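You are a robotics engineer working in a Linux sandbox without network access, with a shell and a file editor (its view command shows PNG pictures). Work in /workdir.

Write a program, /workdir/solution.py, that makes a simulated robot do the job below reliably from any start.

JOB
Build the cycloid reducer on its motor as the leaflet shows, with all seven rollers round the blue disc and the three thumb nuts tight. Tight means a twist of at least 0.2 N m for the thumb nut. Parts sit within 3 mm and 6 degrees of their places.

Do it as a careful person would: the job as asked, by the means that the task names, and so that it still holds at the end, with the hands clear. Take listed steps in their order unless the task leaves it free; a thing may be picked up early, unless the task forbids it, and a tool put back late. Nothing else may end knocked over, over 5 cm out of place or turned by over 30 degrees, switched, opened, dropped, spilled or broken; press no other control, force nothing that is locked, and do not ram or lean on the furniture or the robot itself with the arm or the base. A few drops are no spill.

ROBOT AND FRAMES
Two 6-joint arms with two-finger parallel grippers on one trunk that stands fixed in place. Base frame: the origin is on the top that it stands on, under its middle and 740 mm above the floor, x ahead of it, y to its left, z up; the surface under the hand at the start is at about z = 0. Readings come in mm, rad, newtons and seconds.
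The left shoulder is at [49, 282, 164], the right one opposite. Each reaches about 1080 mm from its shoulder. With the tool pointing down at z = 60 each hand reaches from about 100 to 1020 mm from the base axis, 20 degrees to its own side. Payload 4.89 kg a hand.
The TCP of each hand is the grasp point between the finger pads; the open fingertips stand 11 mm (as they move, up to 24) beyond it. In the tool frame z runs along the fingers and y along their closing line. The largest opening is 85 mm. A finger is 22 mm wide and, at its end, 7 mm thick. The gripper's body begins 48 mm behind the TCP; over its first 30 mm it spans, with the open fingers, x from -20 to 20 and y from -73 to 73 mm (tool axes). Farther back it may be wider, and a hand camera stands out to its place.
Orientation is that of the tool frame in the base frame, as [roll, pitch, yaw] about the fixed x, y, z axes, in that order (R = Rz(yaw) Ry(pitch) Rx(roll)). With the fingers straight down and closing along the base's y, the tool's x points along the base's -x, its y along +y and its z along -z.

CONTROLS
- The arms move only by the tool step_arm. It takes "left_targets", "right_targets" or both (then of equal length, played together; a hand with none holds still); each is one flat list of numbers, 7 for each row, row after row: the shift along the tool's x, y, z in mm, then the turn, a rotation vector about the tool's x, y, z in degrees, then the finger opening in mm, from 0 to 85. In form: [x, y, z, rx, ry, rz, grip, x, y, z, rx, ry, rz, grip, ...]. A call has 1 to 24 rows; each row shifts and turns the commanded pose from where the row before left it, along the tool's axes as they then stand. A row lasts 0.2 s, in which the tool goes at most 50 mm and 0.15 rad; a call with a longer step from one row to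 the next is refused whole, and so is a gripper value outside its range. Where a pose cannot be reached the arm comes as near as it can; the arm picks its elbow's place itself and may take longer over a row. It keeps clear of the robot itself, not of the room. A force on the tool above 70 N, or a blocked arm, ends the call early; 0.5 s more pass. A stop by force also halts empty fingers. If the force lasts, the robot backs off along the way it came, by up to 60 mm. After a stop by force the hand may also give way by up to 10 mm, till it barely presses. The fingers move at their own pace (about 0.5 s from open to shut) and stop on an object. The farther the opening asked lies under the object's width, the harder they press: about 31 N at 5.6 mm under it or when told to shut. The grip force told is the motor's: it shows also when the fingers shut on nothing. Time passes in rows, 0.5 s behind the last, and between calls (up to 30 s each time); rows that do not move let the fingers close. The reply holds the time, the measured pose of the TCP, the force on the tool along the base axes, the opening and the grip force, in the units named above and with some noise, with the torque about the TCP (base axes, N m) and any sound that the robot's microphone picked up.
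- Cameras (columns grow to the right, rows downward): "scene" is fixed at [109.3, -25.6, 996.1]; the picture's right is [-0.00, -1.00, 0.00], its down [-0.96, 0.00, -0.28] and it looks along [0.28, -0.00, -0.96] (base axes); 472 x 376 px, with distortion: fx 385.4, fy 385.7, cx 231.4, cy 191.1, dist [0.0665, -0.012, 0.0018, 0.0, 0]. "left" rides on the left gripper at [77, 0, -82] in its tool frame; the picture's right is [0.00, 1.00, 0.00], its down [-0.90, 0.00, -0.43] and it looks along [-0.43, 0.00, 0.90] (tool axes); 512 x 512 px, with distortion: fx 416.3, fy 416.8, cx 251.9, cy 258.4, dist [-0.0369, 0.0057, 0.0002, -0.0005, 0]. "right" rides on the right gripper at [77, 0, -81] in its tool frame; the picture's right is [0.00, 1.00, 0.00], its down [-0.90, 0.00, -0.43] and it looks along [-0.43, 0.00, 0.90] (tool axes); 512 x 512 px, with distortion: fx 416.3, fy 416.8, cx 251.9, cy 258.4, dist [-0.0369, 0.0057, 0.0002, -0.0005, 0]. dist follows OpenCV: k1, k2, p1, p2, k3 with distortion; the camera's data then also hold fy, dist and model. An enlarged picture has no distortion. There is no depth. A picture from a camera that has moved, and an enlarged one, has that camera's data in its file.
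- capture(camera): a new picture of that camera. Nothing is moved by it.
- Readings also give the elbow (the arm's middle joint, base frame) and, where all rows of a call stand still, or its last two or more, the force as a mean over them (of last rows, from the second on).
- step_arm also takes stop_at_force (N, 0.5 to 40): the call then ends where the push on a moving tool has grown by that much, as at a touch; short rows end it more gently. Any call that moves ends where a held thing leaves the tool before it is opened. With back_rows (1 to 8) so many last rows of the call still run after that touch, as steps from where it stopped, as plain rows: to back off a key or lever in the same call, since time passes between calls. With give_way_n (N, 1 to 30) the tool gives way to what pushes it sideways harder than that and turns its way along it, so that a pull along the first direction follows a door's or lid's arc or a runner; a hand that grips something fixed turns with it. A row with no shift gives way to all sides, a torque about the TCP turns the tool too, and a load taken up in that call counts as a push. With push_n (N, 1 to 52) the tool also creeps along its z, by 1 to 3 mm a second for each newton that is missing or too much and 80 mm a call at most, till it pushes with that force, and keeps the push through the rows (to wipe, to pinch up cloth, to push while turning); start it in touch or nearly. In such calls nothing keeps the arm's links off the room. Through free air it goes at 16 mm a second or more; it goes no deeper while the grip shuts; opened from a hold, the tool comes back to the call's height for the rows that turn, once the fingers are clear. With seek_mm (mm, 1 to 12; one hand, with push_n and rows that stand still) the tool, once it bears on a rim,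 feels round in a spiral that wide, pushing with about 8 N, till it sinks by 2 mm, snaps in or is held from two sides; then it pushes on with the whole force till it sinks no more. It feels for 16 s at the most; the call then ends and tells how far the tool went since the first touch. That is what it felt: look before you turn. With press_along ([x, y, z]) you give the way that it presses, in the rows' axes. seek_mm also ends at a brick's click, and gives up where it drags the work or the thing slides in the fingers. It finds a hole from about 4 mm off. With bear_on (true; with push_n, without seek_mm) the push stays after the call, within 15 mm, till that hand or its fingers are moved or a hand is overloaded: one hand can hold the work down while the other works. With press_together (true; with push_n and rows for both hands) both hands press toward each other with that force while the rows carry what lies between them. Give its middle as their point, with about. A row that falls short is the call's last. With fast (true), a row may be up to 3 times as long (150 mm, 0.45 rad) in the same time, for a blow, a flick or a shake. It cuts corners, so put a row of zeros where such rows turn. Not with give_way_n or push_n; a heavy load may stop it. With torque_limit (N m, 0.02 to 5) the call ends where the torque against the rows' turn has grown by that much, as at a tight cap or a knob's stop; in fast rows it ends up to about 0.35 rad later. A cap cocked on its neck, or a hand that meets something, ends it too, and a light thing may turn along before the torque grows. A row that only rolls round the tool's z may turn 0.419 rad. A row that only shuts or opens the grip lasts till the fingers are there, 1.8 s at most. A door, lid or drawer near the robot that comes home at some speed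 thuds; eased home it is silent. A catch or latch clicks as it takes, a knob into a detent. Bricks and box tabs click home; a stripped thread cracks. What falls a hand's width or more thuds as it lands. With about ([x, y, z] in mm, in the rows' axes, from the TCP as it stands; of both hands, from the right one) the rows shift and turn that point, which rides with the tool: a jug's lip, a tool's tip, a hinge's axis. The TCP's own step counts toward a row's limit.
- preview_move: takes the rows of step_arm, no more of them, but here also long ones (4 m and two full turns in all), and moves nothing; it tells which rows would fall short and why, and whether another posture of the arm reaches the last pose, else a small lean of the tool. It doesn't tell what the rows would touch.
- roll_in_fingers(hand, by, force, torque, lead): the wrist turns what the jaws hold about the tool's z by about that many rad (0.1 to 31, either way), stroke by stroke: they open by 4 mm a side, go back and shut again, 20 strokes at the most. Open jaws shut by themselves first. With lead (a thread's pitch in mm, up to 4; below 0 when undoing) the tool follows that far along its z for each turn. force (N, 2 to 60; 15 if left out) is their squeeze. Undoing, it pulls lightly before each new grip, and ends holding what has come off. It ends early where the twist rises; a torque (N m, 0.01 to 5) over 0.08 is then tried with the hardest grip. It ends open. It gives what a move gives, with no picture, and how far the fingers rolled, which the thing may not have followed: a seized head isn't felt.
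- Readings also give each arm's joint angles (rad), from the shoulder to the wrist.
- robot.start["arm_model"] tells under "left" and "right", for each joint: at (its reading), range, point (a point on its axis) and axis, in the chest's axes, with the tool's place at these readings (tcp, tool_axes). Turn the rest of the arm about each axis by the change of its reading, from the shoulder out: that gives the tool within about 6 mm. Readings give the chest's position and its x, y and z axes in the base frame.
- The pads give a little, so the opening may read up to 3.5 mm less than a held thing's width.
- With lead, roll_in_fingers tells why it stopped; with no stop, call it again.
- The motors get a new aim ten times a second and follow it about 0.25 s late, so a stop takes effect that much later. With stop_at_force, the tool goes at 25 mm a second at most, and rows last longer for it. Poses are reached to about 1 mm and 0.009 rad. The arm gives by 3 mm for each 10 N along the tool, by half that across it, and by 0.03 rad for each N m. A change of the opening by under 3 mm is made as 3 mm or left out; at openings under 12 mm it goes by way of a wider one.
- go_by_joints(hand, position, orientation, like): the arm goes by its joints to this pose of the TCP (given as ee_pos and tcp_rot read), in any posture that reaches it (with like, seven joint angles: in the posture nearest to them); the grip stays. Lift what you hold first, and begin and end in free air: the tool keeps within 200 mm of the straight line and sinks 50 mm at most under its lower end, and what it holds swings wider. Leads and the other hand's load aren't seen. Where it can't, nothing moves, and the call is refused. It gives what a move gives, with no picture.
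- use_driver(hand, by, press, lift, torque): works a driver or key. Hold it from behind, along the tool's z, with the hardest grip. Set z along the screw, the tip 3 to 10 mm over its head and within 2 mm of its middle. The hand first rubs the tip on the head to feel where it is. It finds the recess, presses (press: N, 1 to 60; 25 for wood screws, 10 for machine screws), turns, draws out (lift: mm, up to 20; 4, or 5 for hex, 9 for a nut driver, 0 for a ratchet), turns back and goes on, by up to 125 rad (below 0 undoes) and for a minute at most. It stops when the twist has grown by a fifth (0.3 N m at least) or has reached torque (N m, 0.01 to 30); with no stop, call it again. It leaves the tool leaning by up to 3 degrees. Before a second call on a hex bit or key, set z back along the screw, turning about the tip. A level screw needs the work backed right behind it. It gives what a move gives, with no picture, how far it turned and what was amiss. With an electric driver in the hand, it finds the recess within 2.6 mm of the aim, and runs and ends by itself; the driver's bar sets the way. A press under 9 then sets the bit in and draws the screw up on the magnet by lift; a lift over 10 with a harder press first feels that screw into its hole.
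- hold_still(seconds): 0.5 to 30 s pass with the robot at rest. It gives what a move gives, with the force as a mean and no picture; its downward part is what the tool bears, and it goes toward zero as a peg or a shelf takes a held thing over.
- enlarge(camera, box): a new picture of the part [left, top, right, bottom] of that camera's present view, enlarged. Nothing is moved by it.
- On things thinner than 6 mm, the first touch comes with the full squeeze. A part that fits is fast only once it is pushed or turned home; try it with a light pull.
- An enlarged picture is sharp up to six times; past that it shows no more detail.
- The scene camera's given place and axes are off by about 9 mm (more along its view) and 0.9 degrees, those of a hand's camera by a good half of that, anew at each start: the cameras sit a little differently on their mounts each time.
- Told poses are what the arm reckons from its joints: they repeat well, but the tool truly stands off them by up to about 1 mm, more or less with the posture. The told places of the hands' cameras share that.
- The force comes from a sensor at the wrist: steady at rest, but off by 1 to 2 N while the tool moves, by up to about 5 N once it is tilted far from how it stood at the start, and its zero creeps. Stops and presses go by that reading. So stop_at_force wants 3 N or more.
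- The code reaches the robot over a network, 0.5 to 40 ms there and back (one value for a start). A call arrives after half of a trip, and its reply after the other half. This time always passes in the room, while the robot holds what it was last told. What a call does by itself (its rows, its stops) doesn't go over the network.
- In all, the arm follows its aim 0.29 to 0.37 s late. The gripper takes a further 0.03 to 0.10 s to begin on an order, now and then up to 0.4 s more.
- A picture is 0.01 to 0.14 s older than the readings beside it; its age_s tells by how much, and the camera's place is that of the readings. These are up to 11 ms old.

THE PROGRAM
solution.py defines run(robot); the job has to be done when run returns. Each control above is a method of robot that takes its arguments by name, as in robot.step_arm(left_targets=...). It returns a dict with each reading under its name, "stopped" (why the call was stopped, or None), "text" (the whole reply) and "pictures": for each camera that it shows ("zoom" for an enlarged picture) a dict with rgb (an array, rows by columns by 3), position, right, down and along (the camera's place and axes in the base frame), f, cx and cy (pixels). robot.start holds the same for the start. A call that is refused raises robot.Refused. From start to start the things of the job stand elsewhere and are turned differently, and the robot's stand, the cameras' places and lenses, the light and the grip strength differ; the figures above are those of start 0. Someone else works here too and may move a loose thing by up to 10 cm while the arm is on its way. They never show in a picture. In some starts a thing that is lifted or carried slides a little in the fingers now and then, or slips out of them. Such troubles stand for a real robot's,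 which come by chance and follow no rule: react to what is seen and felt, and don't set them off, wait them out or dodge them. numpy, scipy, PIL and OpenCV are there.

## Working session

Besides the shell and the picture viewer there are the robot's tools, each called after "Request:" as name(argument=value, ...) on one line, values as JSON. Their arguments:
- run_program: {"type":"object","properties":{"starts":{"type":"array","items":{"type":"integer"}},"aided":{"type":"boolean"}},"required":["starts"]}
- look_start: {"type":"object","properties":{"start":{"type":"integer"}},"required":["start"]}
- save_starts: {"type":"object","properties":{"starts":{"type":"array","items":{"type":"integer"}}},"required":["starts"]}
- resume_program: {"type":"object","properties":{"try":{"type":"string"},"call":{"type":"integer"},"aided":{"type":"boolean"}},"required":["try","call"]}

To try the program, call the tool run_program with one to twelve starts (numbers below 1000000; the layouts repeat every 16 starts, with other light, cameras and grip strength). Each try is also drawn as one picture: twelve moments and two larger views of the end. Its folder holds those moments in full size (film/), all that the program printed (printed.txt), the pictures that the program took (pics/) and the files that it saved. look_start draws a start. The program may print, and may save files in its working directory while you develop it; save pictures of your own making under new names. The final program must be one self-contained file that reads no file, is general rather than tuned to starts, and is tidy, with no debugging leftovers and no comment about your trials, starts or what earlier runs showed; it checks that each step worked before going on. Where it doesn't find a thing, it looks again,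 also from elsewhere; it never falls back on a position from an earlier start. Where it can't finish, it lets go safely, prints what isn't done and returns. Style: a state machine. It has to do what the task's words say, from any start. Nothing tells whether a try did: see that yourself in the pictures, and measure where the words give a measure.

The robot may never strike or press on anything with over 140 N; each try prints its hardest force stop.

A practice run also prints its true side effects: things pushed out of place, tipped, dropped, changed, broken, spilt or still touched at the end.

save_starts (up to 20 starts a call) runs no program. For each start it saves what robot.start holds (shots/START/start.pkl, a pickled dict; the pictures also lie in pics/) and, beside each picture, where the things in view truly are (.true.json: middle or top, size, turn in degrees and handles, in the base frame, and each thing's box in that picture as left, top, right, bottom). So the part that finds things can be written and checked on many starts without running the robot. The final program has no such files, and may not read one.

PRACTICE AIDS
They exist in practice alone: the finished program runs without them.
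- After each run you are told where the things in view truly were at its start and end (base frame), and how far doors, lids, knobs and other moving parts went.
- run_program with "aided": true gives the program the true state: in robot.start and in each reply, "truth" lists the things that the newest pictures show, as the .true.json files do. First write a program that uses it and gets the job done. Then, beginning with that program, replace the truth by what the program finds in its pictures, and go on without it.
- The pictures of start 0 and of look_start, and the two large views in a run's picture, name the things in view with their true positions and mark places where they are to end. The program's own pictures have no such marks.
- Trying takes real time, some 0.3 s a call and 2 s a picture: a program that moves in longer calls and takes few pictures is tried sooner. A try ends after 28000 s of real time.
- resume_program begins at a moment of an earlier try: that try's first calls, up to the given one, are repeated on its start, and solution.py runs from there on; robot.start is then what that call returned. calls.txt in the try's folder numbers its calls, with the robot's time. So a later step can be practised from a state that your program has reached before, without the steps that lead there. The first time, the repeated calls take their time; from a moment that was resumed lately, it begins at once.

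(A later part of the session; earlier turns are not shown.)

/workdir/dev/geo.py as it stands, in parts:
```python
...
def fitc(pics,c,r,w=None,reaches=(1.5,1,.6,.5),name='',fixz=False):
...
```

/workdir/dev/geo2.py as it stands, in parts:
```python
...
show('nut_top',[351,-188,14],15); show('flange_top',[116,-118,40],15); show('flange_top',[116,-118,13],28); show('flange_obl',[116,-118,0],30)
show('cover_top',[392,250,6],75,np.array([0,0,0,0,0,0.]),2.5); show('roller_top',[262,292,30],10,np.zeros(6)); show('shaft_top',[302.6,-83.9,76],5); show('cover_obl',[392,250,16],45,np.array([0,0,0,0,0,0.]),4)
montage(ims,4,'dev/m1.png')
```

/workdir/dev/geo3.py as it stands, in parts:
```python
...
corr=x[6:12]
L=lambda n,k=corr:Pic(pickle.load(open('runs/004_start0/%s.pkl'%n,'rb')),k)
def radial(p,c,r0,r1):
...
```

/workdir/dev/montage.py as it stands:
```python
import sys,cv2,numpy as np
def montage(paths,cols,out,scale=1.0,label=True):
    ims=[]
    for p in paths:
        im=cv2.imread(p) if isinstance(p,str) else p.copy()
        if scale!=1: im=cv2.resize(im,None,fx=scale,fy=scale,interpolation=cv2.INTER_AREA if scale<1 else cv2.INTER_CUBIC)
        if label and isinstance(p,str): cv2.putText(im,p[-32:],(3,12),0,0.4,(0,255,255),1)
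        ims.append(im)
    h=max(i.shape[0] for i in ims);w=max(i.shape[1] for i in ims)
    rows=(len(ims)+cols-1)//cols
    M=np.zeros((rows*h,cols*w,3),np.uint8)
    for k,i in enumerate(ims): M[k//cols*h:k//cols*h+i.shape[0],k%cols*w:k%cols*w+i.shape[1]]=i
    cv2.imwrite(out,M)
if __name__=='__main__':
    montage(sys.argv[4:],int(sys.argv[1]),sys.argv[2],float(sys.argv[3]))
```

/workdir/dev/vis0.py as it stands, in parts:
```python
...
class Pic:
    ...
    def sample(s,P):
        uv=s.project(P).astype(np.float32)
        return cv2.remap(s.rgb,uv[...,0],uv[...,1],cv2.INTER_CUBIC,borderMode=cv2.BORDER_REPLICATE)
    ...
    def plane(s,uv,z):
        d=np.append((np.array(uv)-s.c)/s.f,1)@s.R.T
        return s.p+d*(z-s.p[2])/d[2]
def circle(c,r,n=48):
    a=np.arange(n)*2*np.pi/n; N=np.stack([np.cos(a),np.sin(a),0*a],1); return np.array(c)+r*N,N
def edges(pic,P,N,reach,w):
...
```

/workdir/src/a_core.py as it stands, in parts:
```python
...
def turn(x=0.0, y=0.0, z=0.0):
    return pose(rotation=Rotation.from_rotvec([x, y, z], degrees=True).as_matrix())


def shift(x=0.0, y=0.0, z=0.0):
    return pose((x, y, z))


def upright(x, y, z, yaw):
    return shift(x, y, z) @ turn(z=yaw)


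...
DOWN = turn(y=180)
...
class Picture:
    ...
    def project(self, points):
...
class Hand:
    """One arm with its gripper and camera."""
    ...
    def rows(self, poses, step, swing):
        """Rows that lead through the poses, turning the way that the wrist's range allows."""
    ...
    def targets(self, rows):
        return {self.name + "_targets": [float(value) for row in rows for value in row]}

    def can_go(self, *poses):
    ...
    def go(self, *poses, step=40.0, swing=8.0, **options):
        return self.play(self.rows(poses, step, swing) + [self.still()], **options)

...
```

```bash
cd /workdir; cat src/a_core.py > solution.py; cat >> solution.py <<'E'
def run(robot):
    H={n:Hand(robot,n) for n in('left','right')}
    for h in H.values(): h.go(shift(z=400-h.aim[2,3])@h.aim)
    park=lambda h: upright(200,h.side*800,430,h.side*80)@DOWN
    for h in H.values(): print(h.go(upright(430,h.side*560,430,0)@DOWN,park(h)))
    f=open('reach.txt','w')
    for h in H.values():
        h.go(upright(430,h.side*560,430,0)@DOWN,upright(300,h.side*100,250,0)@DOWN)
        for x,y in ((84,-308),(103,-296),(100,-288),(90,261),(181,297),(228,-436),(120,240),(66,-73),(2,102),(37,99),(105,30),(112,-12)):
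            line=f'{h.name} {x} {y}: '
            for tilt in (0,20,-20,35):
                if y*h.side<0 and tilt not in(0,20): continue
                line+=f' {tilt}:'
                for yaw in range(-180,180,30):
                    G=upright(x,y,3,yaw)@turn(y=tilt)@DOWN@shift(z=-24)
                    line+='#' if h.can_go(shift(z=110)@G,G) else '.'
            print(line,file=f)
        G=upright(84,-308*h.side,3,-90*h.side)@DOWN@shift(z=-24)
        print(robot.preview_move(**h.targets(h.rows([shift(z=110)@G,G],1000,90)))['text'],file=f)
        h.go(upright(430,h.side*560,430,0)@DOWN,park(h))
    robot.capture(camera='scene')
E
```

```text
(no output)
```

Request:
run_program(starts=[12])

```text
start 12: the program ran to its end; ended at 64 s after 841 calls; force stops 0; side effects: none; picture: runs/010_start12/film.png
truly, at the start (base frame, mm): reducer housing middle [352.0, -40.0, 46.0], turned -179.0 degrees; cam bearing middle [300.0, -385.0, 6.0], turned 168.0 degrees; lobed disc middle [191.0, -65.0, 5.0], turned -101.0 degrees; output flange middle [302.0, -199.0, 20.0], turned -76.0 degrees; reducer cover middle [333.0, 258.0, 8.0], turned 155.0 degrees; output bearing middle [440.0, -311.0, 6.0], turned 2.0 degrees; thumb nut middle [450.0, -451.0, 7.0], turned -144.0 degrees; thumb nut middle [294.0, -276.0, 7.0], turned -147.0 degrees; reducer leaflet middle [580.0, -61.0, 133.0], turned -89.0 degrees; relay middle [330.0, 403.0, 24.0], turned 0.0 degrees
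truly, at the end (base frame, mm): reducer housing middle [352.0, -40.0, 46.0], turned -179.0 degrees; cam bearing middle [300.0, -385.0, 6.0], turned 168.0 degrees; lobed disc middle [191.0, -65.0, 5.0], turned -101.0 degrees; output flange middle [302.0, -199.0, 20.0], turned -76.0 degrees; reducer cover middle [333.0, 258.0, 8.0], turned 155.0 degrees; output bearing middle [440.0, -311.0, 6.0], turned 2.0 degrees; thumb nut middle [450.0, -451.0, 7.0], turned -144.0 degrees; thumb nut middle [294.0, -276.0, 7.0], turned -147.0 degrees; thumb nut middle [77.0, -305.0, 7.0], turned -82.0 degrees; red scrap tray middle [248.0, -850.0, 14.0], turned -90.0 degrees
True
True
```

```bash
cd /workdir/runs; d=$(ls -d 0* | tail -1); cat $d/reach.txt; cp $d/film.png ../dev/m1.png
```

```text
left 84 -308:  0:............ 20:............
left 103 -296:  0:............ 20:............
left 100 -288:  0:............ 20:........###.
left 90 261:  0:............ 20:...#........ -20:.........##. 35:..####......
left 181 297:  0:............ 20:...###...... -20:.........### 35:...####.....
left 228 -436:  0:............ 20:............
left 120 240:  0:............ 20:..####...... -20:#.......###. 35:.#####......
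left 66 -73:  0:#..#..#..### 20:...####.....
left 2 102:  0:.####..#..#. 20:....#..#...# -20:.#...#....#. 35:...........#
left 37 99:  0:.####..#.##. 20:......##.... -20:##.......... 35:......##...#
left 105 30:  0:####.#####.# 20:..#.######.. -20:####....#..# 35:....#####...
left 112 -12:  0:##########.# 20:...#######.#
left hand would fall short: row 1, 2 (row 1: the arm would meet the other arm; short by 16.0 mm and 0.052 rad; no clear posture reaches the last pose from here; it does with the tool turned by [-0.262, 0.0, 0.0] rad about the base axes)
right 84 -308:  0:............ 20:............ -20:............ 35:............
right 103 -296:  0:............ 20:............ -20:............ 35:........###.
right 100 -288:  0:............ 20:............ -20:............ 35:........###.
right 90 261:  0:..#..#..#### 20:.#####......
right 181 297:  0:............ 20:............
right 228 -436:  0:............ 20:......##.... -20:##.........# 35:....#####...
right 120 240:  0:############ 20:#######....#
right 66 -73:  0:#..#..#..### 20:....###..... -20:#.........## 35:.....##.....
right 2 102:  0:............ 20:.......####.
right 37 99:  0:............ 20:......#####.
right 105 30:  0:##.#.#####.# 20:..#.######..
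right 112 -12:  0:##.######### 20:.#.#######.. -20:##.#...#.### 35:....#####...
right hand would fall short: row 2, 3 (row 2: the arm would meet the other arm; short by 16.0 mm and 0.052 rad; no clear posture reaches the last pose from here; it does with the tool turned by [0.192, 0.192, 0.0] rad about the base axes)
```

View /workdir/dev/m1.png

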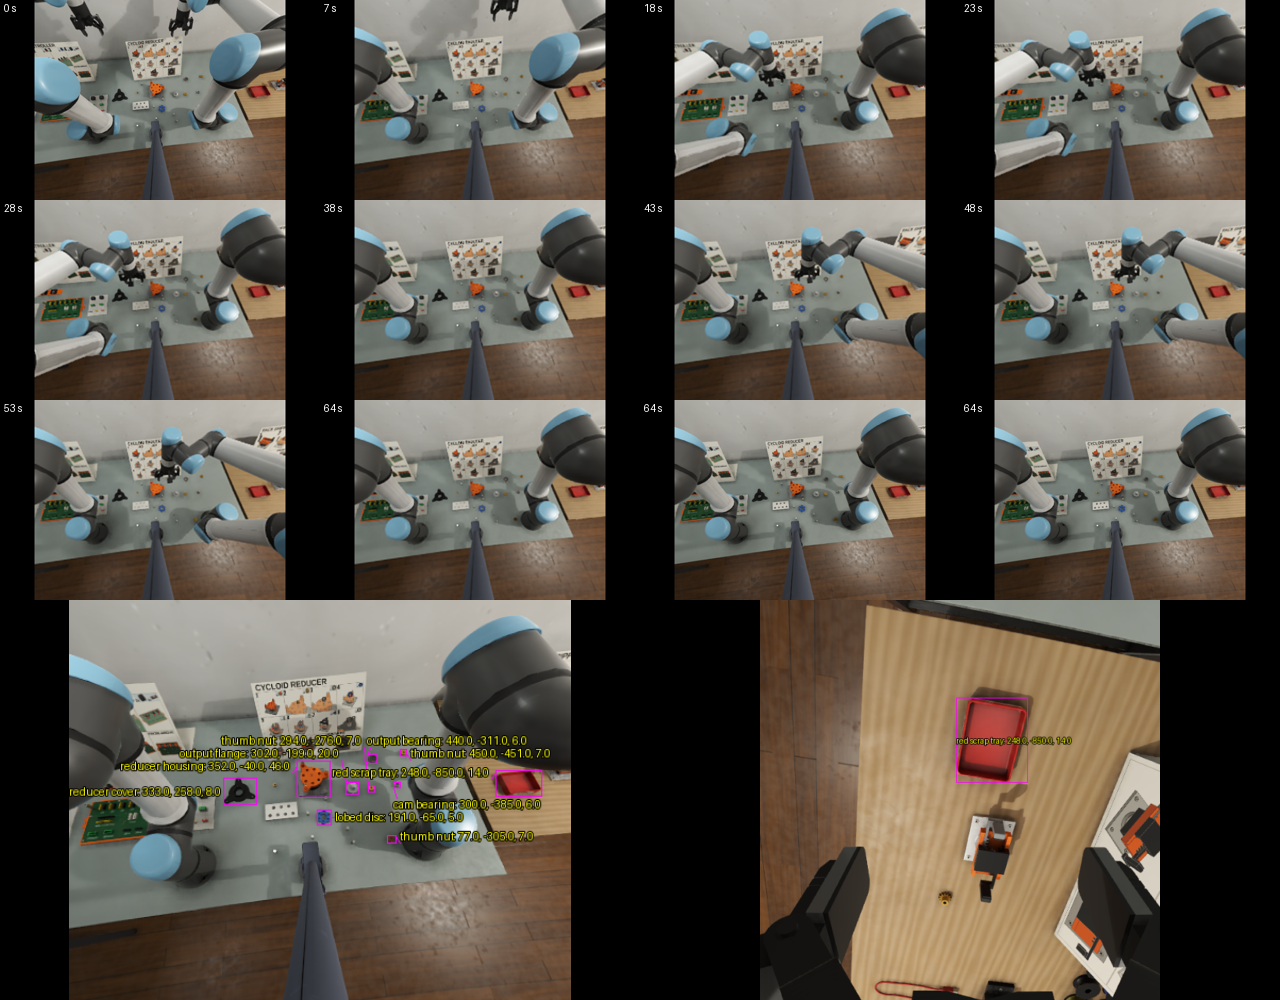

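```bash
cd /workdir; cat src/a_core.py > solution.py; cat >> solution.py <<'E'
def run(robot):
    H={n:Hand(robot,n) for n in('left','right')}
    for h in H.values(): h.go(shift(z=400-h.aim[2,3])@h.aim)
    park=lambda h: upright(60,h.side*820,430,h.side*80)@DOWN
    for h in H.values(): print(h.go(upright(430,h.side*560,430,0)@DOWN,upright(280,h.side*800,430,h.side*60)@DOWN,park(h)))
    f=open('reach.txt','w')
    for h in H.values():
        h.opening=40
        h.go(upright(280,h.side*800,430,h.side*60)@DOWN,upright(430,h.side*560,430,0)@DOWN,upright(300,h.side*100,250,0)@DOWN)
        pts=((77,-305),(103,-296),(181,-297),(228,-436),(256,-378)) if h.side>0 else ((90,261),(181,297),(77,-305),(228,-436),(256,-378))
        for x,y in pts:
            line=f'{h.name} {x} {y}: '
            for tilt in ((0,-10,-20,-30) if y*h.side<0 else (0,10,-10,30,45,-30)):
                line+=f' {tilt}:'
                for yaw in range(-180,180,30):
                    G=upright(x,y,3,yaw)@turn(y=tilt)@DOWN@shift(z=-24)
                    line+='#' if h.can_go(shift(z=80)@G@shift(z=-30),G) else '.'
            print(line,file=f)
        for x,y in ((77,-305),(181,-297)):
          G=upright(x,y*h.side,3,-90*h.side)@DOWN@shift(z=-24)
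          print(robot.preview_move(**h.targets(h.rows([shift(z=110)@G,G],1000,90)))['text'],file=f)
        h.go(upright(430,h.side*560,430,0)@DOWN,upright(280,h.side*800,430,h.side*60)@DOWN,park(h))
    robot.capture(camera='scene')
E
```

```text
(no output)
```

Request:
run_program(starts=[12])

```text
start 12: the program ran to its end; ended at 61 s after 553 calls; force stops 0; side effects: none; picture: runs/011_start12/film.png
truly, at the start (base frame, mm): reducer housing middle [352.0, -40.0, 46.0], turned -179.0 degrees; cam bearing middle [300.0, -385.0, 6.0], turned 168.0 degrees; lobed disc middle [191.0, -65.0, 5.0], turned -101.0 degrees; output flange middle [302.0, -199.0, 20.0], turned -76.0 degrees; reducer cover middle [333.0, 258.0, 8.0], turned 155.0 degrees; output bearing middle [440.0, -311.0, 6.0], turned 2.0 degrees; thumb nut middle [450.0, -451.0, 7.0], turned -144.0 degrees; thumb nut middle [294.0, -276.0, 7.0], turned -147.0 degrees; reducer leaflet middle [580.0, -61.0, 133.0], turned -89.0 degrees; relay middle [330.0, 403.0, 24.0], turned 0.0 degrees
truly, at the end (base frame, mm): reducer housing middle [352.0, -40.0, 46.0], turned -179.0 degrees; cam bearing middle [300.0, -385.0, 6.0], turned 168.0 degrees; lobed disc middle [191.0, -65.0, 5.0], turned -101.0 degrees; output flange middle [302.0, -199.0, 20.0], turned -76.0 degrees; reducer cover middle [333.0, 258.0, 8.0], turned 155.0 degrees; output bearing middle [440.0, -311.0, 6.0], turned 2.0 degrees; thumb nut middle [450.0, -451.0, 7.0], turned -144.0 degrees; thumb nut middle [294.0, -276.0, 7.0], turned -147.0 degrees; thumb nut middle [77.0, -305.0, 7.0], turned -82.0 degrees
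True
True
```

```bash
cd /workdir/runs; d=$(ls -d 0* | tail -1); cat $d/reach.txt
```

```text
left 77 -305:  0:............ -10:...#........ -20:..##........ -30:..##........
left 103 -296:  0:............ -10:..##........ -20:.####....... -30:.####.......
left 181 -297:  0:#######....# -10:#######....# -20:######...... -30:######......
left 228 -436:  0:............ -10:............ -20:............ -30:............
left 256 -378:  0:............ -10:............ -20:.##......... -30:#####.......
left hand would fall short: row 2, 3 (row 2: the arm would meet the other arm; short by 5.0 mm and 0.017 rad; no clear posture reaches the last pose from here; it does with the tool turned by [-0.192, -0.192, 0.0] rad about the base axes)
every row is in reach
right 90 261:  0:###..####### -10:##...####### -20:#......##### -30:#........###
right 181 297:  0:##....###### -10:##....###### -20:#......##### -30:#......#####
right 77 -305:  0:............ 10:............ -10:............ 30:.........#.. 45:........###. -30:..##........
right 228 -436:  0:............ 10:............ -10:............ 30:.....###.... 45:....#####... -30:##.........#
right 256 -378:  0:............ 10:......##.... -10:##.......... 30:....#####... 45:....######.. -30:###.........
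right hand would fall short: row 2, 3 (row 2: the arm would meet the other arm; short by 5.0 mm and 0.017 rad; no clear posture reaches the last pose from here; it does with the tool turned by [0.192, 0.192, 0.0] rad about the base axes)
every row is in reach
```

```bash
cd /workdir; cat > dev/t.py <<'E'
import sys; sys.path.insert(0,'dev')
from geo import *
L=lambda n,k:Pic(pickle.load(open('runs/004_start0/%s.pkl'%n,'rb')),k)
p=L('cover_top',np.array([0,0,0,0,0,0.]))
y=fitc([p],[407,250,6],43.5,[1,1,1],name='body',fixz=True,reaches=(3,1,.5)); c=y[:3]
H=[]
for a in (182,62,-58):
    u=np.array([np.cos(np.radians(a)),np.sin(np.radians(a)),0])
    z=fitc([p],c+61*u,3.4,[-1,-1,-1],name=' h',fixz=True,reaches=(2,.8,.3)); d=z[:2]-c[:2]; print('     ',np.hypot(*d),np.degrees(np.arctan2(d[1],d[0]))); H.append(z)
for a in (182,62,-58):
    u=np.array([np.cos(np.radians(a)),np.sin(np.radians(a)),0]); v=np.cross([0,0,1],u)
    s=np.arange(43,63,3.); w=17-(s-41)*.2
    o=[]
    for sg in (1,-1):
        uv,n,b=edges(p,c+s[:,None]*u+sg*w[:,None]*v,np.tile(sg*v,(len(s),1)),2.5,[1,1,1]); o.append([(p.plane(q,6)-c)@v*sg for q in uv])
    print(np.mean(o,0))
    aa=np.radians(a+np.linspace(-70,70,7)); N=np.stack([np.cos(aa),np.sin(aa),0*aa],1); uv,n,b=edges(p,c+60.7*u+13*N,N,2.5,[1,1,1]); print([round(np.linalg.norm(p.plane(q,6)-c-60.7*u),2) for q in uv])
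rs=np.arange(10,30,.1); a=np.linspace(0,2*np.pi,90,endpoint=False)
for z in (0,6,16):
  P=np.array([*c[:2],z])+rs[None,:,None]*np.stack([np.cos(a),np.sin(a),0*a],1)[:,None]
  g=np.median(p.sample(P).mean(2),0); print(z,[(round(float(r),1),int(v)) for r,v in zip(rs[::4],g[::4])])
po=L('cover_obl',np.zeros(6)); 
im=cv2.resize(np.clip(po.rgb*3,0,255).astype(np.uint8)[...,::-1].copy(),None,fx=2,fy=2)
def draw(im,p,c,r,col=(0,255,0)):
    for u in p.project(circle(c,r,60)[0]): cv2.circle(im,tuple(np.round(u*2+.5).astype(int)),1,col,-1)
c=c+[2.0,0,0]
for zz,r in ((0,43.6),(6,43.6),(6,22.5),(16,22.5),(16,19)): draw(im,po,[*c[:2],zz],r)
cv2.imwrite('dev/m1.png',im)
E
python3 dev/t.py
```

```text
body [406.294 249.695   6.     43.911] 1 med px 0.13
 h [344.301 247.302   6.      2.979] 1 med px 0.30
      62.038996362821386 -177.78917521086032
 h [435.057 304.238   6.      2.597] 1 med px 0.47
      61.662562181438204 62.195228806111096
 h [439.552 196.753   6.      3.658] 1 med px 0.24
      62.52166731159153 -57.86344043456079
[16.193 15.562 14.879 14.233 13.534 12.875 12.215]
[np.float64(11.97), np.float64(12.77), np.float64(13.38), np.float64(13.72), np.float64(13.52), np.float64(13.02), np.float64(12.23)]
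[16.188 15.468 14.801 14.181 13.462 12.795 12.16 ]
[np.float64(12.04), np.float64(12.75), np.float64(13.3), np.float64(13.52), np.float64(13.29), np.float64(12.78), np.float64(11.98)]
[16.152 15.448 14.789 14.091 13.426 12.763 12.084]
[np.float64(11.84), np.float64(12.59), np.float64(13.21), np.float64(13.42), np.float64(13.31), np.float64(12.86), np.float64(12.17)]
0 [(10.0, 74), (10.4, 74), (10.8, 73), (11.2, 73), (11.6, 72), (12.0, 71), (12.4, 70), (12.8, 70), (13.2, 68), (13.6, 64), (14.0, 61), (14.4, 56), (14.8, 48), (15.2, 47), (15.6, 39), (16.0, 38), (16.4, 37), (16.8, 37), (17.2, 39), (17.6, 37), (18.0, 38), (18.4, 35), (18.8, 32), (19.2, 30), (19.6, 27), (20.0, 23), (20.4, 18), (20.8, 13), (21.2, 12), (21.6, 13), (22.0, 14), (22.4, 22), (22.8, 36), (23.2, 39), (23.6, 40), (24.0, 36), (24.4, 30), (24.8, 33), (25.2, 34), (25.6, 34), (26.0, 35), (26.4, 34), (26.8, 38), (27.2, 36), (27.6, 35), (28.0, 37), (28.4, 35), (28.8, 36), (29.2, 34), (29.6, 35)]
6 [(10.0, 73), (10.4, 73), (10.8, 72), (11.2, 71), (11.6, 72), (12.0, 71), (12.4, 70), (12.8, 68), (13.2, 65), (13.6, 61), (14.0, 56), (14.4, 52), (14.8, 35), (15.2, 38), (15.6, 38), (16.0, 38), (16.4, 38), (16.8, 39), (17.2, 38), (17.6, 37), (18.0, 36), (18.4, 32), (18.8, 29), (19.2, 27), (19.6, 24), (20.0, 12), (20.4, 11), (20.8, 12), (21.2, 14), (21.6, 17), (22.0, 35), (22.4, 38), (22.8, 40), (23.2, 40), (23.6, 37), (24.0, 27), (24.4, 31), (24.8, 33), (25.2, 32), (25.6, 32), (26.0, 37), (26.4, 35), (26.8, 36), (27.2, 35), (27.6, 36), (28.0, 35), (28.4, 37), (28.8, 36), (29.2, 35), (29.6, 35)]
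16 [(10.0, 72), (10.4, 72), (10.8, 70), (11.2, 70), (11.6, 69), (12.0, 67), (12.4, 64), (12.8, 58), (13.2, 56), (13.6, 55), (14.0, 38), (14.4, 36), (14.8, 37), (15.2, 38), (15.6, 38), (16.0, 36), (16.4, 37), (16.8, 36), (17.2, 34), (17.6, 32), (18.0, 30), (18.4, 24), (18.8, 15), (19.2, 12), (19.6, 12), (20.0, 10), (20.4, 13), (20.8, 32), (21.2, 40), (21.6, 38), (22.0, 39), (22.4, 38), (22.8, 40), (23.2, 31), (23.6, 22), (24.0, 34), (24.4, 35), (24.8, 34), (25.2, 35), (25.6, 34), (26.0, 35), (26.4, 36), (26.8, 34), (27.2, 34), (27.6, 34), (28.0, 32), (28.4, 34), (28.8, 35), (29.2, 34), (29.6, 34)]
```

View /workdir/dev/m1.png

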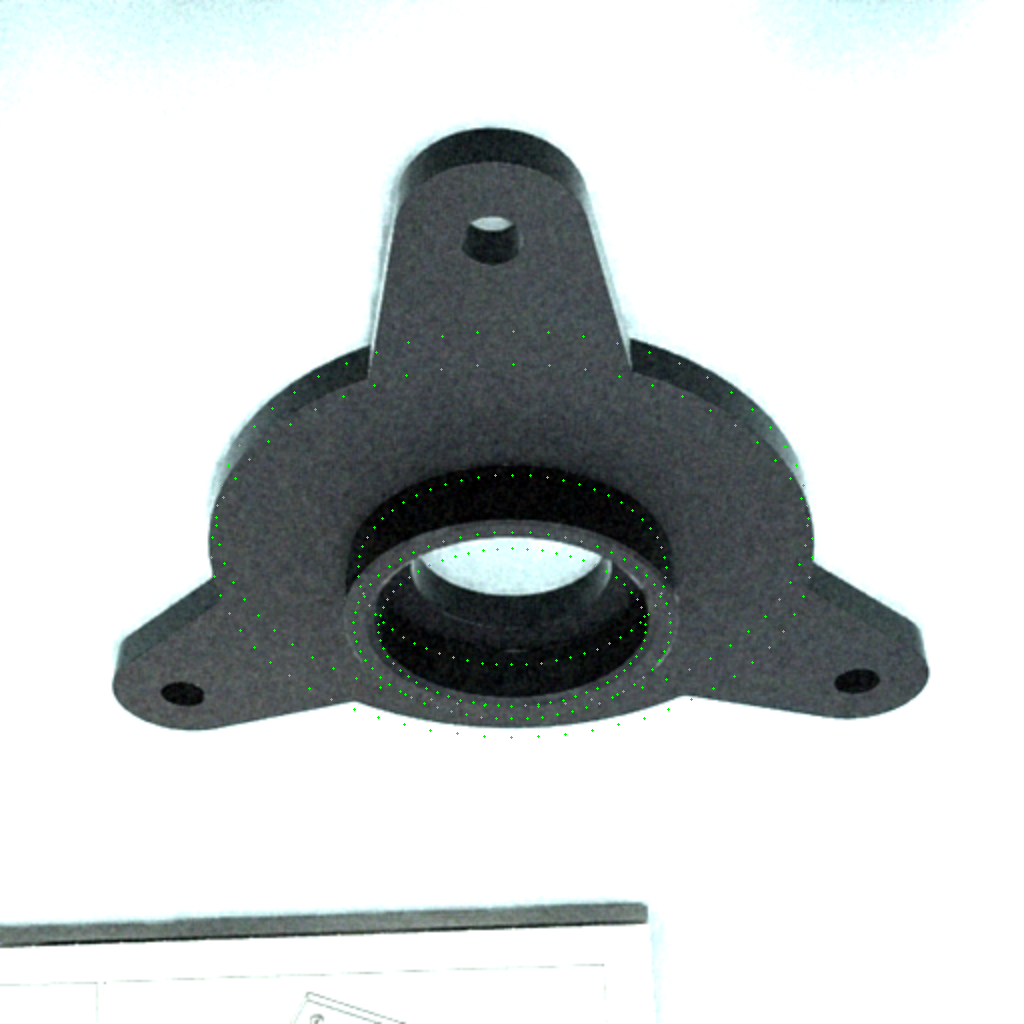

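```bash
cd /workdir && ls -la . src dev runs | head -120 && cat src/a_core.py
```

```text
.:
total 44
drwxr-xr-x  8 agent agent  4096 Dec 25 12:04 .
drwxr-xr-x 22 root  root   4096 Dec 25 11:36 ..
drwxr-xr-x  2 agent agent  4096 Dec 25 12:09 dev
drwxr-xr-x  2 agent agent  4096 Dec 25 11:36 pics
drwxr-xr-x 25 agent agent  4096 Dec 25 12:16 runs
drwxr-xr-x 18 agent agent  4096 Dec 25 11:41 shots
-rw-r--r--  1 agent agent 10638 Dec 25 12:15 solution.py
drwxr-xr-x  2 agent agent  4096 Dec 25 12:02 src
drwxr-xr-x  3 agent agent  4096 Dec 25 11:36 start0

dev:
total 4592
drwxr-xr-x 2 agent agent    4096 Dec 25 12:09 .
drwxr-xr-x 8 agent agent    4096 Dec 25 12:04 ..
-rw-r--r-- 1 agent agent    1816 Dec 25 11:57 bundle.py
-rw-r--r-- 1 agent agent    1578 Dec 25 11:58 geo.py
-rw-r--r-- 1 agent agent    1357 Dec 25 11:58 geo2.py
-rw-r--r-- 1 agent agent    3735 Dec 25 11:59 geo3.py
-rw-r--r-- 1 agent agent   44549 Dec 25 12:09 layouts.json
-rw-r--r-- 1 agent agent    1433 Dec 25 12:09 layouts.py
-rw-r--r-- 1 agent agent    2921 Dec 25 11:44 lib0.py
-rw-r--r-- 1 agent agent  535736 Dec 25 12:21 m1.png
-rw-r--r-- 1 agent agent 4066781 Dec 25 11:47 m2.png
-rw-r--r-- 1 agent agent     765 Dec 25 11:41 montage.py
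-rw-r--r-- 1 agent agent    1723 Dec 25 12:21 t.py
-rw-r--r-- 1 agent agent    2147 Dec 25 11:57 vis0.py
-rw-r--r-- 1 agent agent     896 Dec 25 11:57 x_full.npy
-rw-r--r-- 1 agent agent     896 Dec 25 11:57 x_zoom.npy

runs:
total 100
drwxr-xr-x 25 agent agent 4096 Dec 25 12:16 .
drwxr-xr-x  8 agent agent 4096 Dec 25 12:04 ..
drwxr-xr-x  4 agent agent 4096 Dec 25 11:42 002_start0
drwxr-xr-x  4 agent agent 4096 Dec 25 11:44 003_start0
drwxr-xr-x  4 agent agent 4096 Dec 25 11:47 004_start0
drwxr-xr-x  4 agent agent 4096 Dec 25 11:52 005_start0
drwxr-xr-x  4 agent agent 4096 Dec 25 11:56 006_start0
drwxr-xr-x  4 agent agent 4096 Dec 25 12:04 007_start0
drwxr-xr-x  4 agent agent 4096 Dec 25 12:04 007_start2
drwxr-xr-x  4 agent agent 4096 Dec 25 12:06 008_start1
drwxr-xr-x  4 agent agent 4096 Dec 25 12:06 008_start3
drwxr-xr-x  4 agent agent 4096 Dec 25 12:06 008_start4
drwxr-xr-x  4 agent agent 4096 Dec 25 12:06 008_start5
drwxr-xr-x  4 agent agent 4096 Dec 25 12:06 008_start6
drwxr-xr-x  4 agent agent 4096 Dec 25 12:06 008_start7
drwxr-xr-x  4 agent agent 4096 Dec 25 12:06 008_start8
drwxr-xr-x  4 agent agent 4096 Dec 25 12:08 009_start10
drwxr-xr-x  4 agent agent 4096 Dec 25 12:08 009_start11
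drwxr-xr-x  4 agent agent 4096 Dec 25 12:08 009_start12
drwxr-xr-x  4 agent agent 4096 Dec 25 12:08 009_start13
drwxr-xr-x  4 agent agent 4096 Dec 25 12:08 009_start14
drwxr-xr-x  4 agent agent 4096 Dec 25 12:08 009_start15
drwxr-xr-x  4 agent agent 4096 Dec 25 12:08 009_start9
drwxr-xr-x  4 agent agent 4096 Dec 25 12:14 010_start12
drwxr-xr-x  4 agent agent 4096 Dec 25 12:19 011_start12

src:
total 20
drwxr-xr-x 2 agent agent 4096 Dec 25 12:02 .
drwxr-xr-x 8 agent agent 4096 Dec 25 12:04 ..
-rw-r--r-- 1 agent agent 9237 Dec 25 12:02 a_core.py
import cv2
import numpy as np
from scipy import ndimage, optimize
from scipy.spatial.transform import Rotation


# ---------------------------------------------------------------- poses (4 x 4, mm and degrees)

def pose(position=(0, 0, 0), rotation=np.eye(3)):
    matrix = np.eye(4)
    matrix[:3, :3], matrix[:3, 3] = rotation, position
    return matrix


def turn(x=0.0, y=0.0, z=0.0):
    return pose(rotation=Rotation.from_rotvec([x, y, z], degrees=True).as_matrix())


def shift(x=0.0, y=0.0, z=0.0):
    return pose((x, y, z))


def upright(x, y, z, yaw):
    return shift(x, y, z) @ turn(z=yaw)


def nudge(six):
    return shift(*six[:3]) @ turn(*six[3:6])


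def inverse(matrix):
    return np.linalg.inv(matrix)


def apply(matrix, points):
    return np.asarray(points, float) @ matrix[:3, :3].T + matrix[:3, 3]


def rotvec(matrix):
    return Rotation.from_matrix(matrix[:3, :3]).as_rotvec(degrees=True)


def bearing(vector):
    return np.degrees(np.arctan2(vector[1], vector[0]))


def yaw_of(matrix):
    return bearing(matrix[:, 0])


def wrap(angle, period=360.0):
    return (angle + period / 2) % period - period / 2


def polar(radius, angle, z=0.0):
    return np.array([radius * np.cos(np.radians(angle)), radius * np.sin(np.radians(angle)), z])


def apart(a, b):
    return float(np.hypot(a[0] - b[0], a[1] - b[1]))


DOWN = turn(y=180)
CAMERA_LEAN = 25.4
CAMERA_MOUNT = shift(76.9, 0, -81.9) @ turn(y=-CAMERA_LEAN) @ turn(z=90)


class Trouble(Exception):
    """A step did not work out."""


# ---------------------------------------------------------------- pictures

class Picture:
    """A camera picture that knows where it was taken from."""

    def __init__(self, data, correction):
        self.rgb = data["rgb"].astype(np.float32)
        u, _, vt = np.linalg.svd(np.column_stack([data["right"], data["down"], data["along"]]))
        self.told = pose(data["position"], u @ vt)
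        self.camera = self.told @ correction
        self.focal = np.array([data["f"], data.get("fy", data["f"])])
        self.middle = np.array([data["cx"], data["cy"]])
        self.distortion = data.get("dist")
        self.size = np.array(self.rgb.shape[1::-1])

    def project(self, points):
        local = (np.asarray(points, float) - self.camera[:3, 3]) @ self.camera[:3, :3]
        depth = np.maximum(local[..., 2], 1.0)
        x, y = np.clip(local[..., 0] / depth, -2, 2), np.clip(local[..., 1] / depth, -2, 2)
        if self.distortion is not None:
            k1, k2, p1, p2, k3 = self.distortion
            r2 = x * x + y * y
            gain = 1 + r2 * (k1 + r2 * (k2 + r2 * k3))
            x, y = (x * gain + 2 * p1 * x * y + p2 * (r2 + 2 * x * x),
                    y * gain + 2 * p2 * x * y + p1 * (r2 + 2 * y * y))
        return np.stack([x, y], -1) * self.focal + self.middle

    def shows(self, points, margin=2):
        pixels = self.project(points)
        return ((pixels >= margin) & (pixels <= self.size - 1 - margin)).all(-1)

    def on_plane(self, pixels, z):
        """Where the rays of these pixels of an enlarged picture meet the height z."""
        flat = (np.asarray(pixels, float) - self.middle) / self.focal
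        rays = np.concatenate([flat, np.ones_like(flat[..., :1])], -1) @ self.camera[:3, :3].T
        return self.camera[:3, 3] + rays * (z - self.camera[2, 3]) / rays[..., 2:]

    def colours(self, points):
        """The colours at a two-dimensional array of points."""
        pixels = self.project(points).astype(np.float32)
        return cv2.remap(self.rgb, pixels[..., 0], pixels[..., 1], cv2.INTER_LINEAR,
                         borderMode=cv2.BORDER_REPLICATE)

    def scale(self, point):
        """Millimetres per pixel at a point."""
        return np.linalg.norm(point - self.camera[:3, 3]) / self.focal[0]


# ---------------------------------------------------------------- hands

class Hand:
    """One arm with its gripper and camera."""

    WRIST_OFFSET, WRIST_LENGTH, ROLL_RANGE = 133.5, 242.0, 172.0

    def __init__(self, robot, name):
        self.robot, self.name = robot, name
        self.side = 1 if name == "left" else -1
        self.base = np.array(robot.start["arm_model"][name]["point"][0][:2])
        self.correction = np.eye(4)
        self.bias = np.zeros(3)
        self.reading = robot.start
        self.aim = self.measured
        self.opening = float(np.clip(self.width, 0, 85))

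    @property
    def measured(self):
        rotation = Rotation.from_euler("xyz", self.reading[self.name + "_tcp_rot"]).as_matrix()
        return pose(self.reading[self.name + "_ee_pos"] + self.bias, rotation)

    @property
    def width(self):
        return self.reading[self.name + "_grip_width"]

    @property
    def force(self):
        return np.array(self.reading[self.name + "_wrist_force"])

    def heading(self, tool):
        """The direction of the arm's plane when the tool is at this pose."""
        way = apply(tool, (0, 0, -self.WRIST_LENGTH))[:2] - self.base
        return bearing(way) + self.side * np.degrees(np.arcsin(min(1, self.WRIST_OFFSET / np.hypot(*way))))

    def roll(self, tool):
        """The last joint's share of the tool's yaw."""
        return wrap(bearing(tool[:, 1]) - 90 - self.heading(tool))

    def rows(self, poses, step, swing):
        """Rows that lead through the poses, turning the way that the wrist's range allows."""
        rows, here = [], self.aim
        for goal in poses:
            start = here
            spin = self.roll(goal) - self.roll(start) + wrap(self.heading(goal) - self.heading(start))
            tilt = rotvec(inverse(start) @ turn(z=-spin) @ goal)
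            way = goal[:3, 3] - start[:3, 3]
            count = int(np.ceil(max(1, np.linalg.norm(way) / step, (abs(spin) + np.linalg.norm(tilt)) / swing)))
            for part in np.arange(1, count + 1) / count:
                there = turn(z=spin * part) @ start @ turn(*tilt * part)
                there[:3, 3] = start[:3, 3] + way * part
                change = inverse(here) @ there
                rows.append([*change[:3, 3], *rotvec(change), self.opening])
                here = there
        return rows

    def targets(self, rows):
        return {self.name + "_targets": [float(value) for row in rows for value in row]}

    def can_go(self, *poses):
        if any(abs(self.roll(goal)) > self.ROLL_RANGE for goal in poses):
            return False
        try:
            reply = self.robot.preview_move(**self.targets(self.rows(poses, 1000, 90)))
        except self.robot.Refused:
            return False
        return "fall short" not in reply["text"]

    def note(self, reply, aim=None):
        """Takes in a reply; the commanded pose is kept only where the tool has followed it."""
        self.reading = reply
        error = None if aim is None else inverse(aim) @ self.measured
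        followed = error is not None and np.linalg.norm(error[:3, 3]) < 2.5 and np.linalg.norm(rotvec(error)) < 2
        if followed:
            self.aim = aim @ nudge(0.15 * np.concatenate([error[:3, 3], rotvec(error)]))
        else:
            self.aim = self.measured
        return followed

    def play(self, rows, **options):
        """Runs rows; tells whether the tool got to their end."""
        for first in range(0, len(rows), 24):
            batch, aim = rows[first:first + 24], self.aim
            for row in batch:
                aim = aim @ nudge(row)
            reply = self.robot.step_arm(**self.targets(batch), **options)
            if not self.note(reply, None if reply["stopped"] else aim) and (
                    reply["stopped"] or first + 24 >= len(rows)):
                return False
        return True

    def go(self, *poses, step=40.0, swing=8.0, **options):
        return self.play(self.rows(poses, step, swing) + [self.still()], **options)

    def still(self):
        return [0, 0, 0, 0, 0, 0, self.opening]

    def grip(self, opening):
        self.opening = float(np.clip(opening, 0, 85))
        self.play([self.still()] * 3)

    def enlarge(self, box):
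        data = self.robot.enlarge(camera=self.name, box=[int(round(edge)) for edge in box])["pictures"]["zoom"]
        picture = Picture(data, self.correction)
        bias = self.bias + (picture.told @ inverse(CAMERA_MOUNT))[:3, 3] - self.measured[:3, 3]
        self.aim[:3, 3] += bias - self.bias
        self.bias = bias
        return picture

    def look(self, point, radius):
        """An enlarged picture of what lies within the radius of the point."""
        lens = self.robot.start["pictures"][self.name]
        local = apply(inverse(self.measured @ CAMERA_MOUNT @ self.correction), point)
        size = lens["rgb"].shape[0]
        half = np.clip(1.05 * lens["f"] * radius * np.linalg.norm(local) / local[2] ** 2, size / 12, size / 2)
        middle = np.clip(lens["f"] * local[:2] / local[2] + (lens["cx"], lens["cy"]), half, size - half)
        return self.enlarge([*(middle - half), *(middle + half)])


def view_pose(point, distance, yaw, lean):
    """The tool's pose whose camera sees the point from that far, leaning that much from straight down."""
    return upright(*point, yaw) @ turn(y=-lean) @ DOWN @ turn(z=90) @ shift(z=-distance) @ inverse(CAMERA_MOUNT)
```

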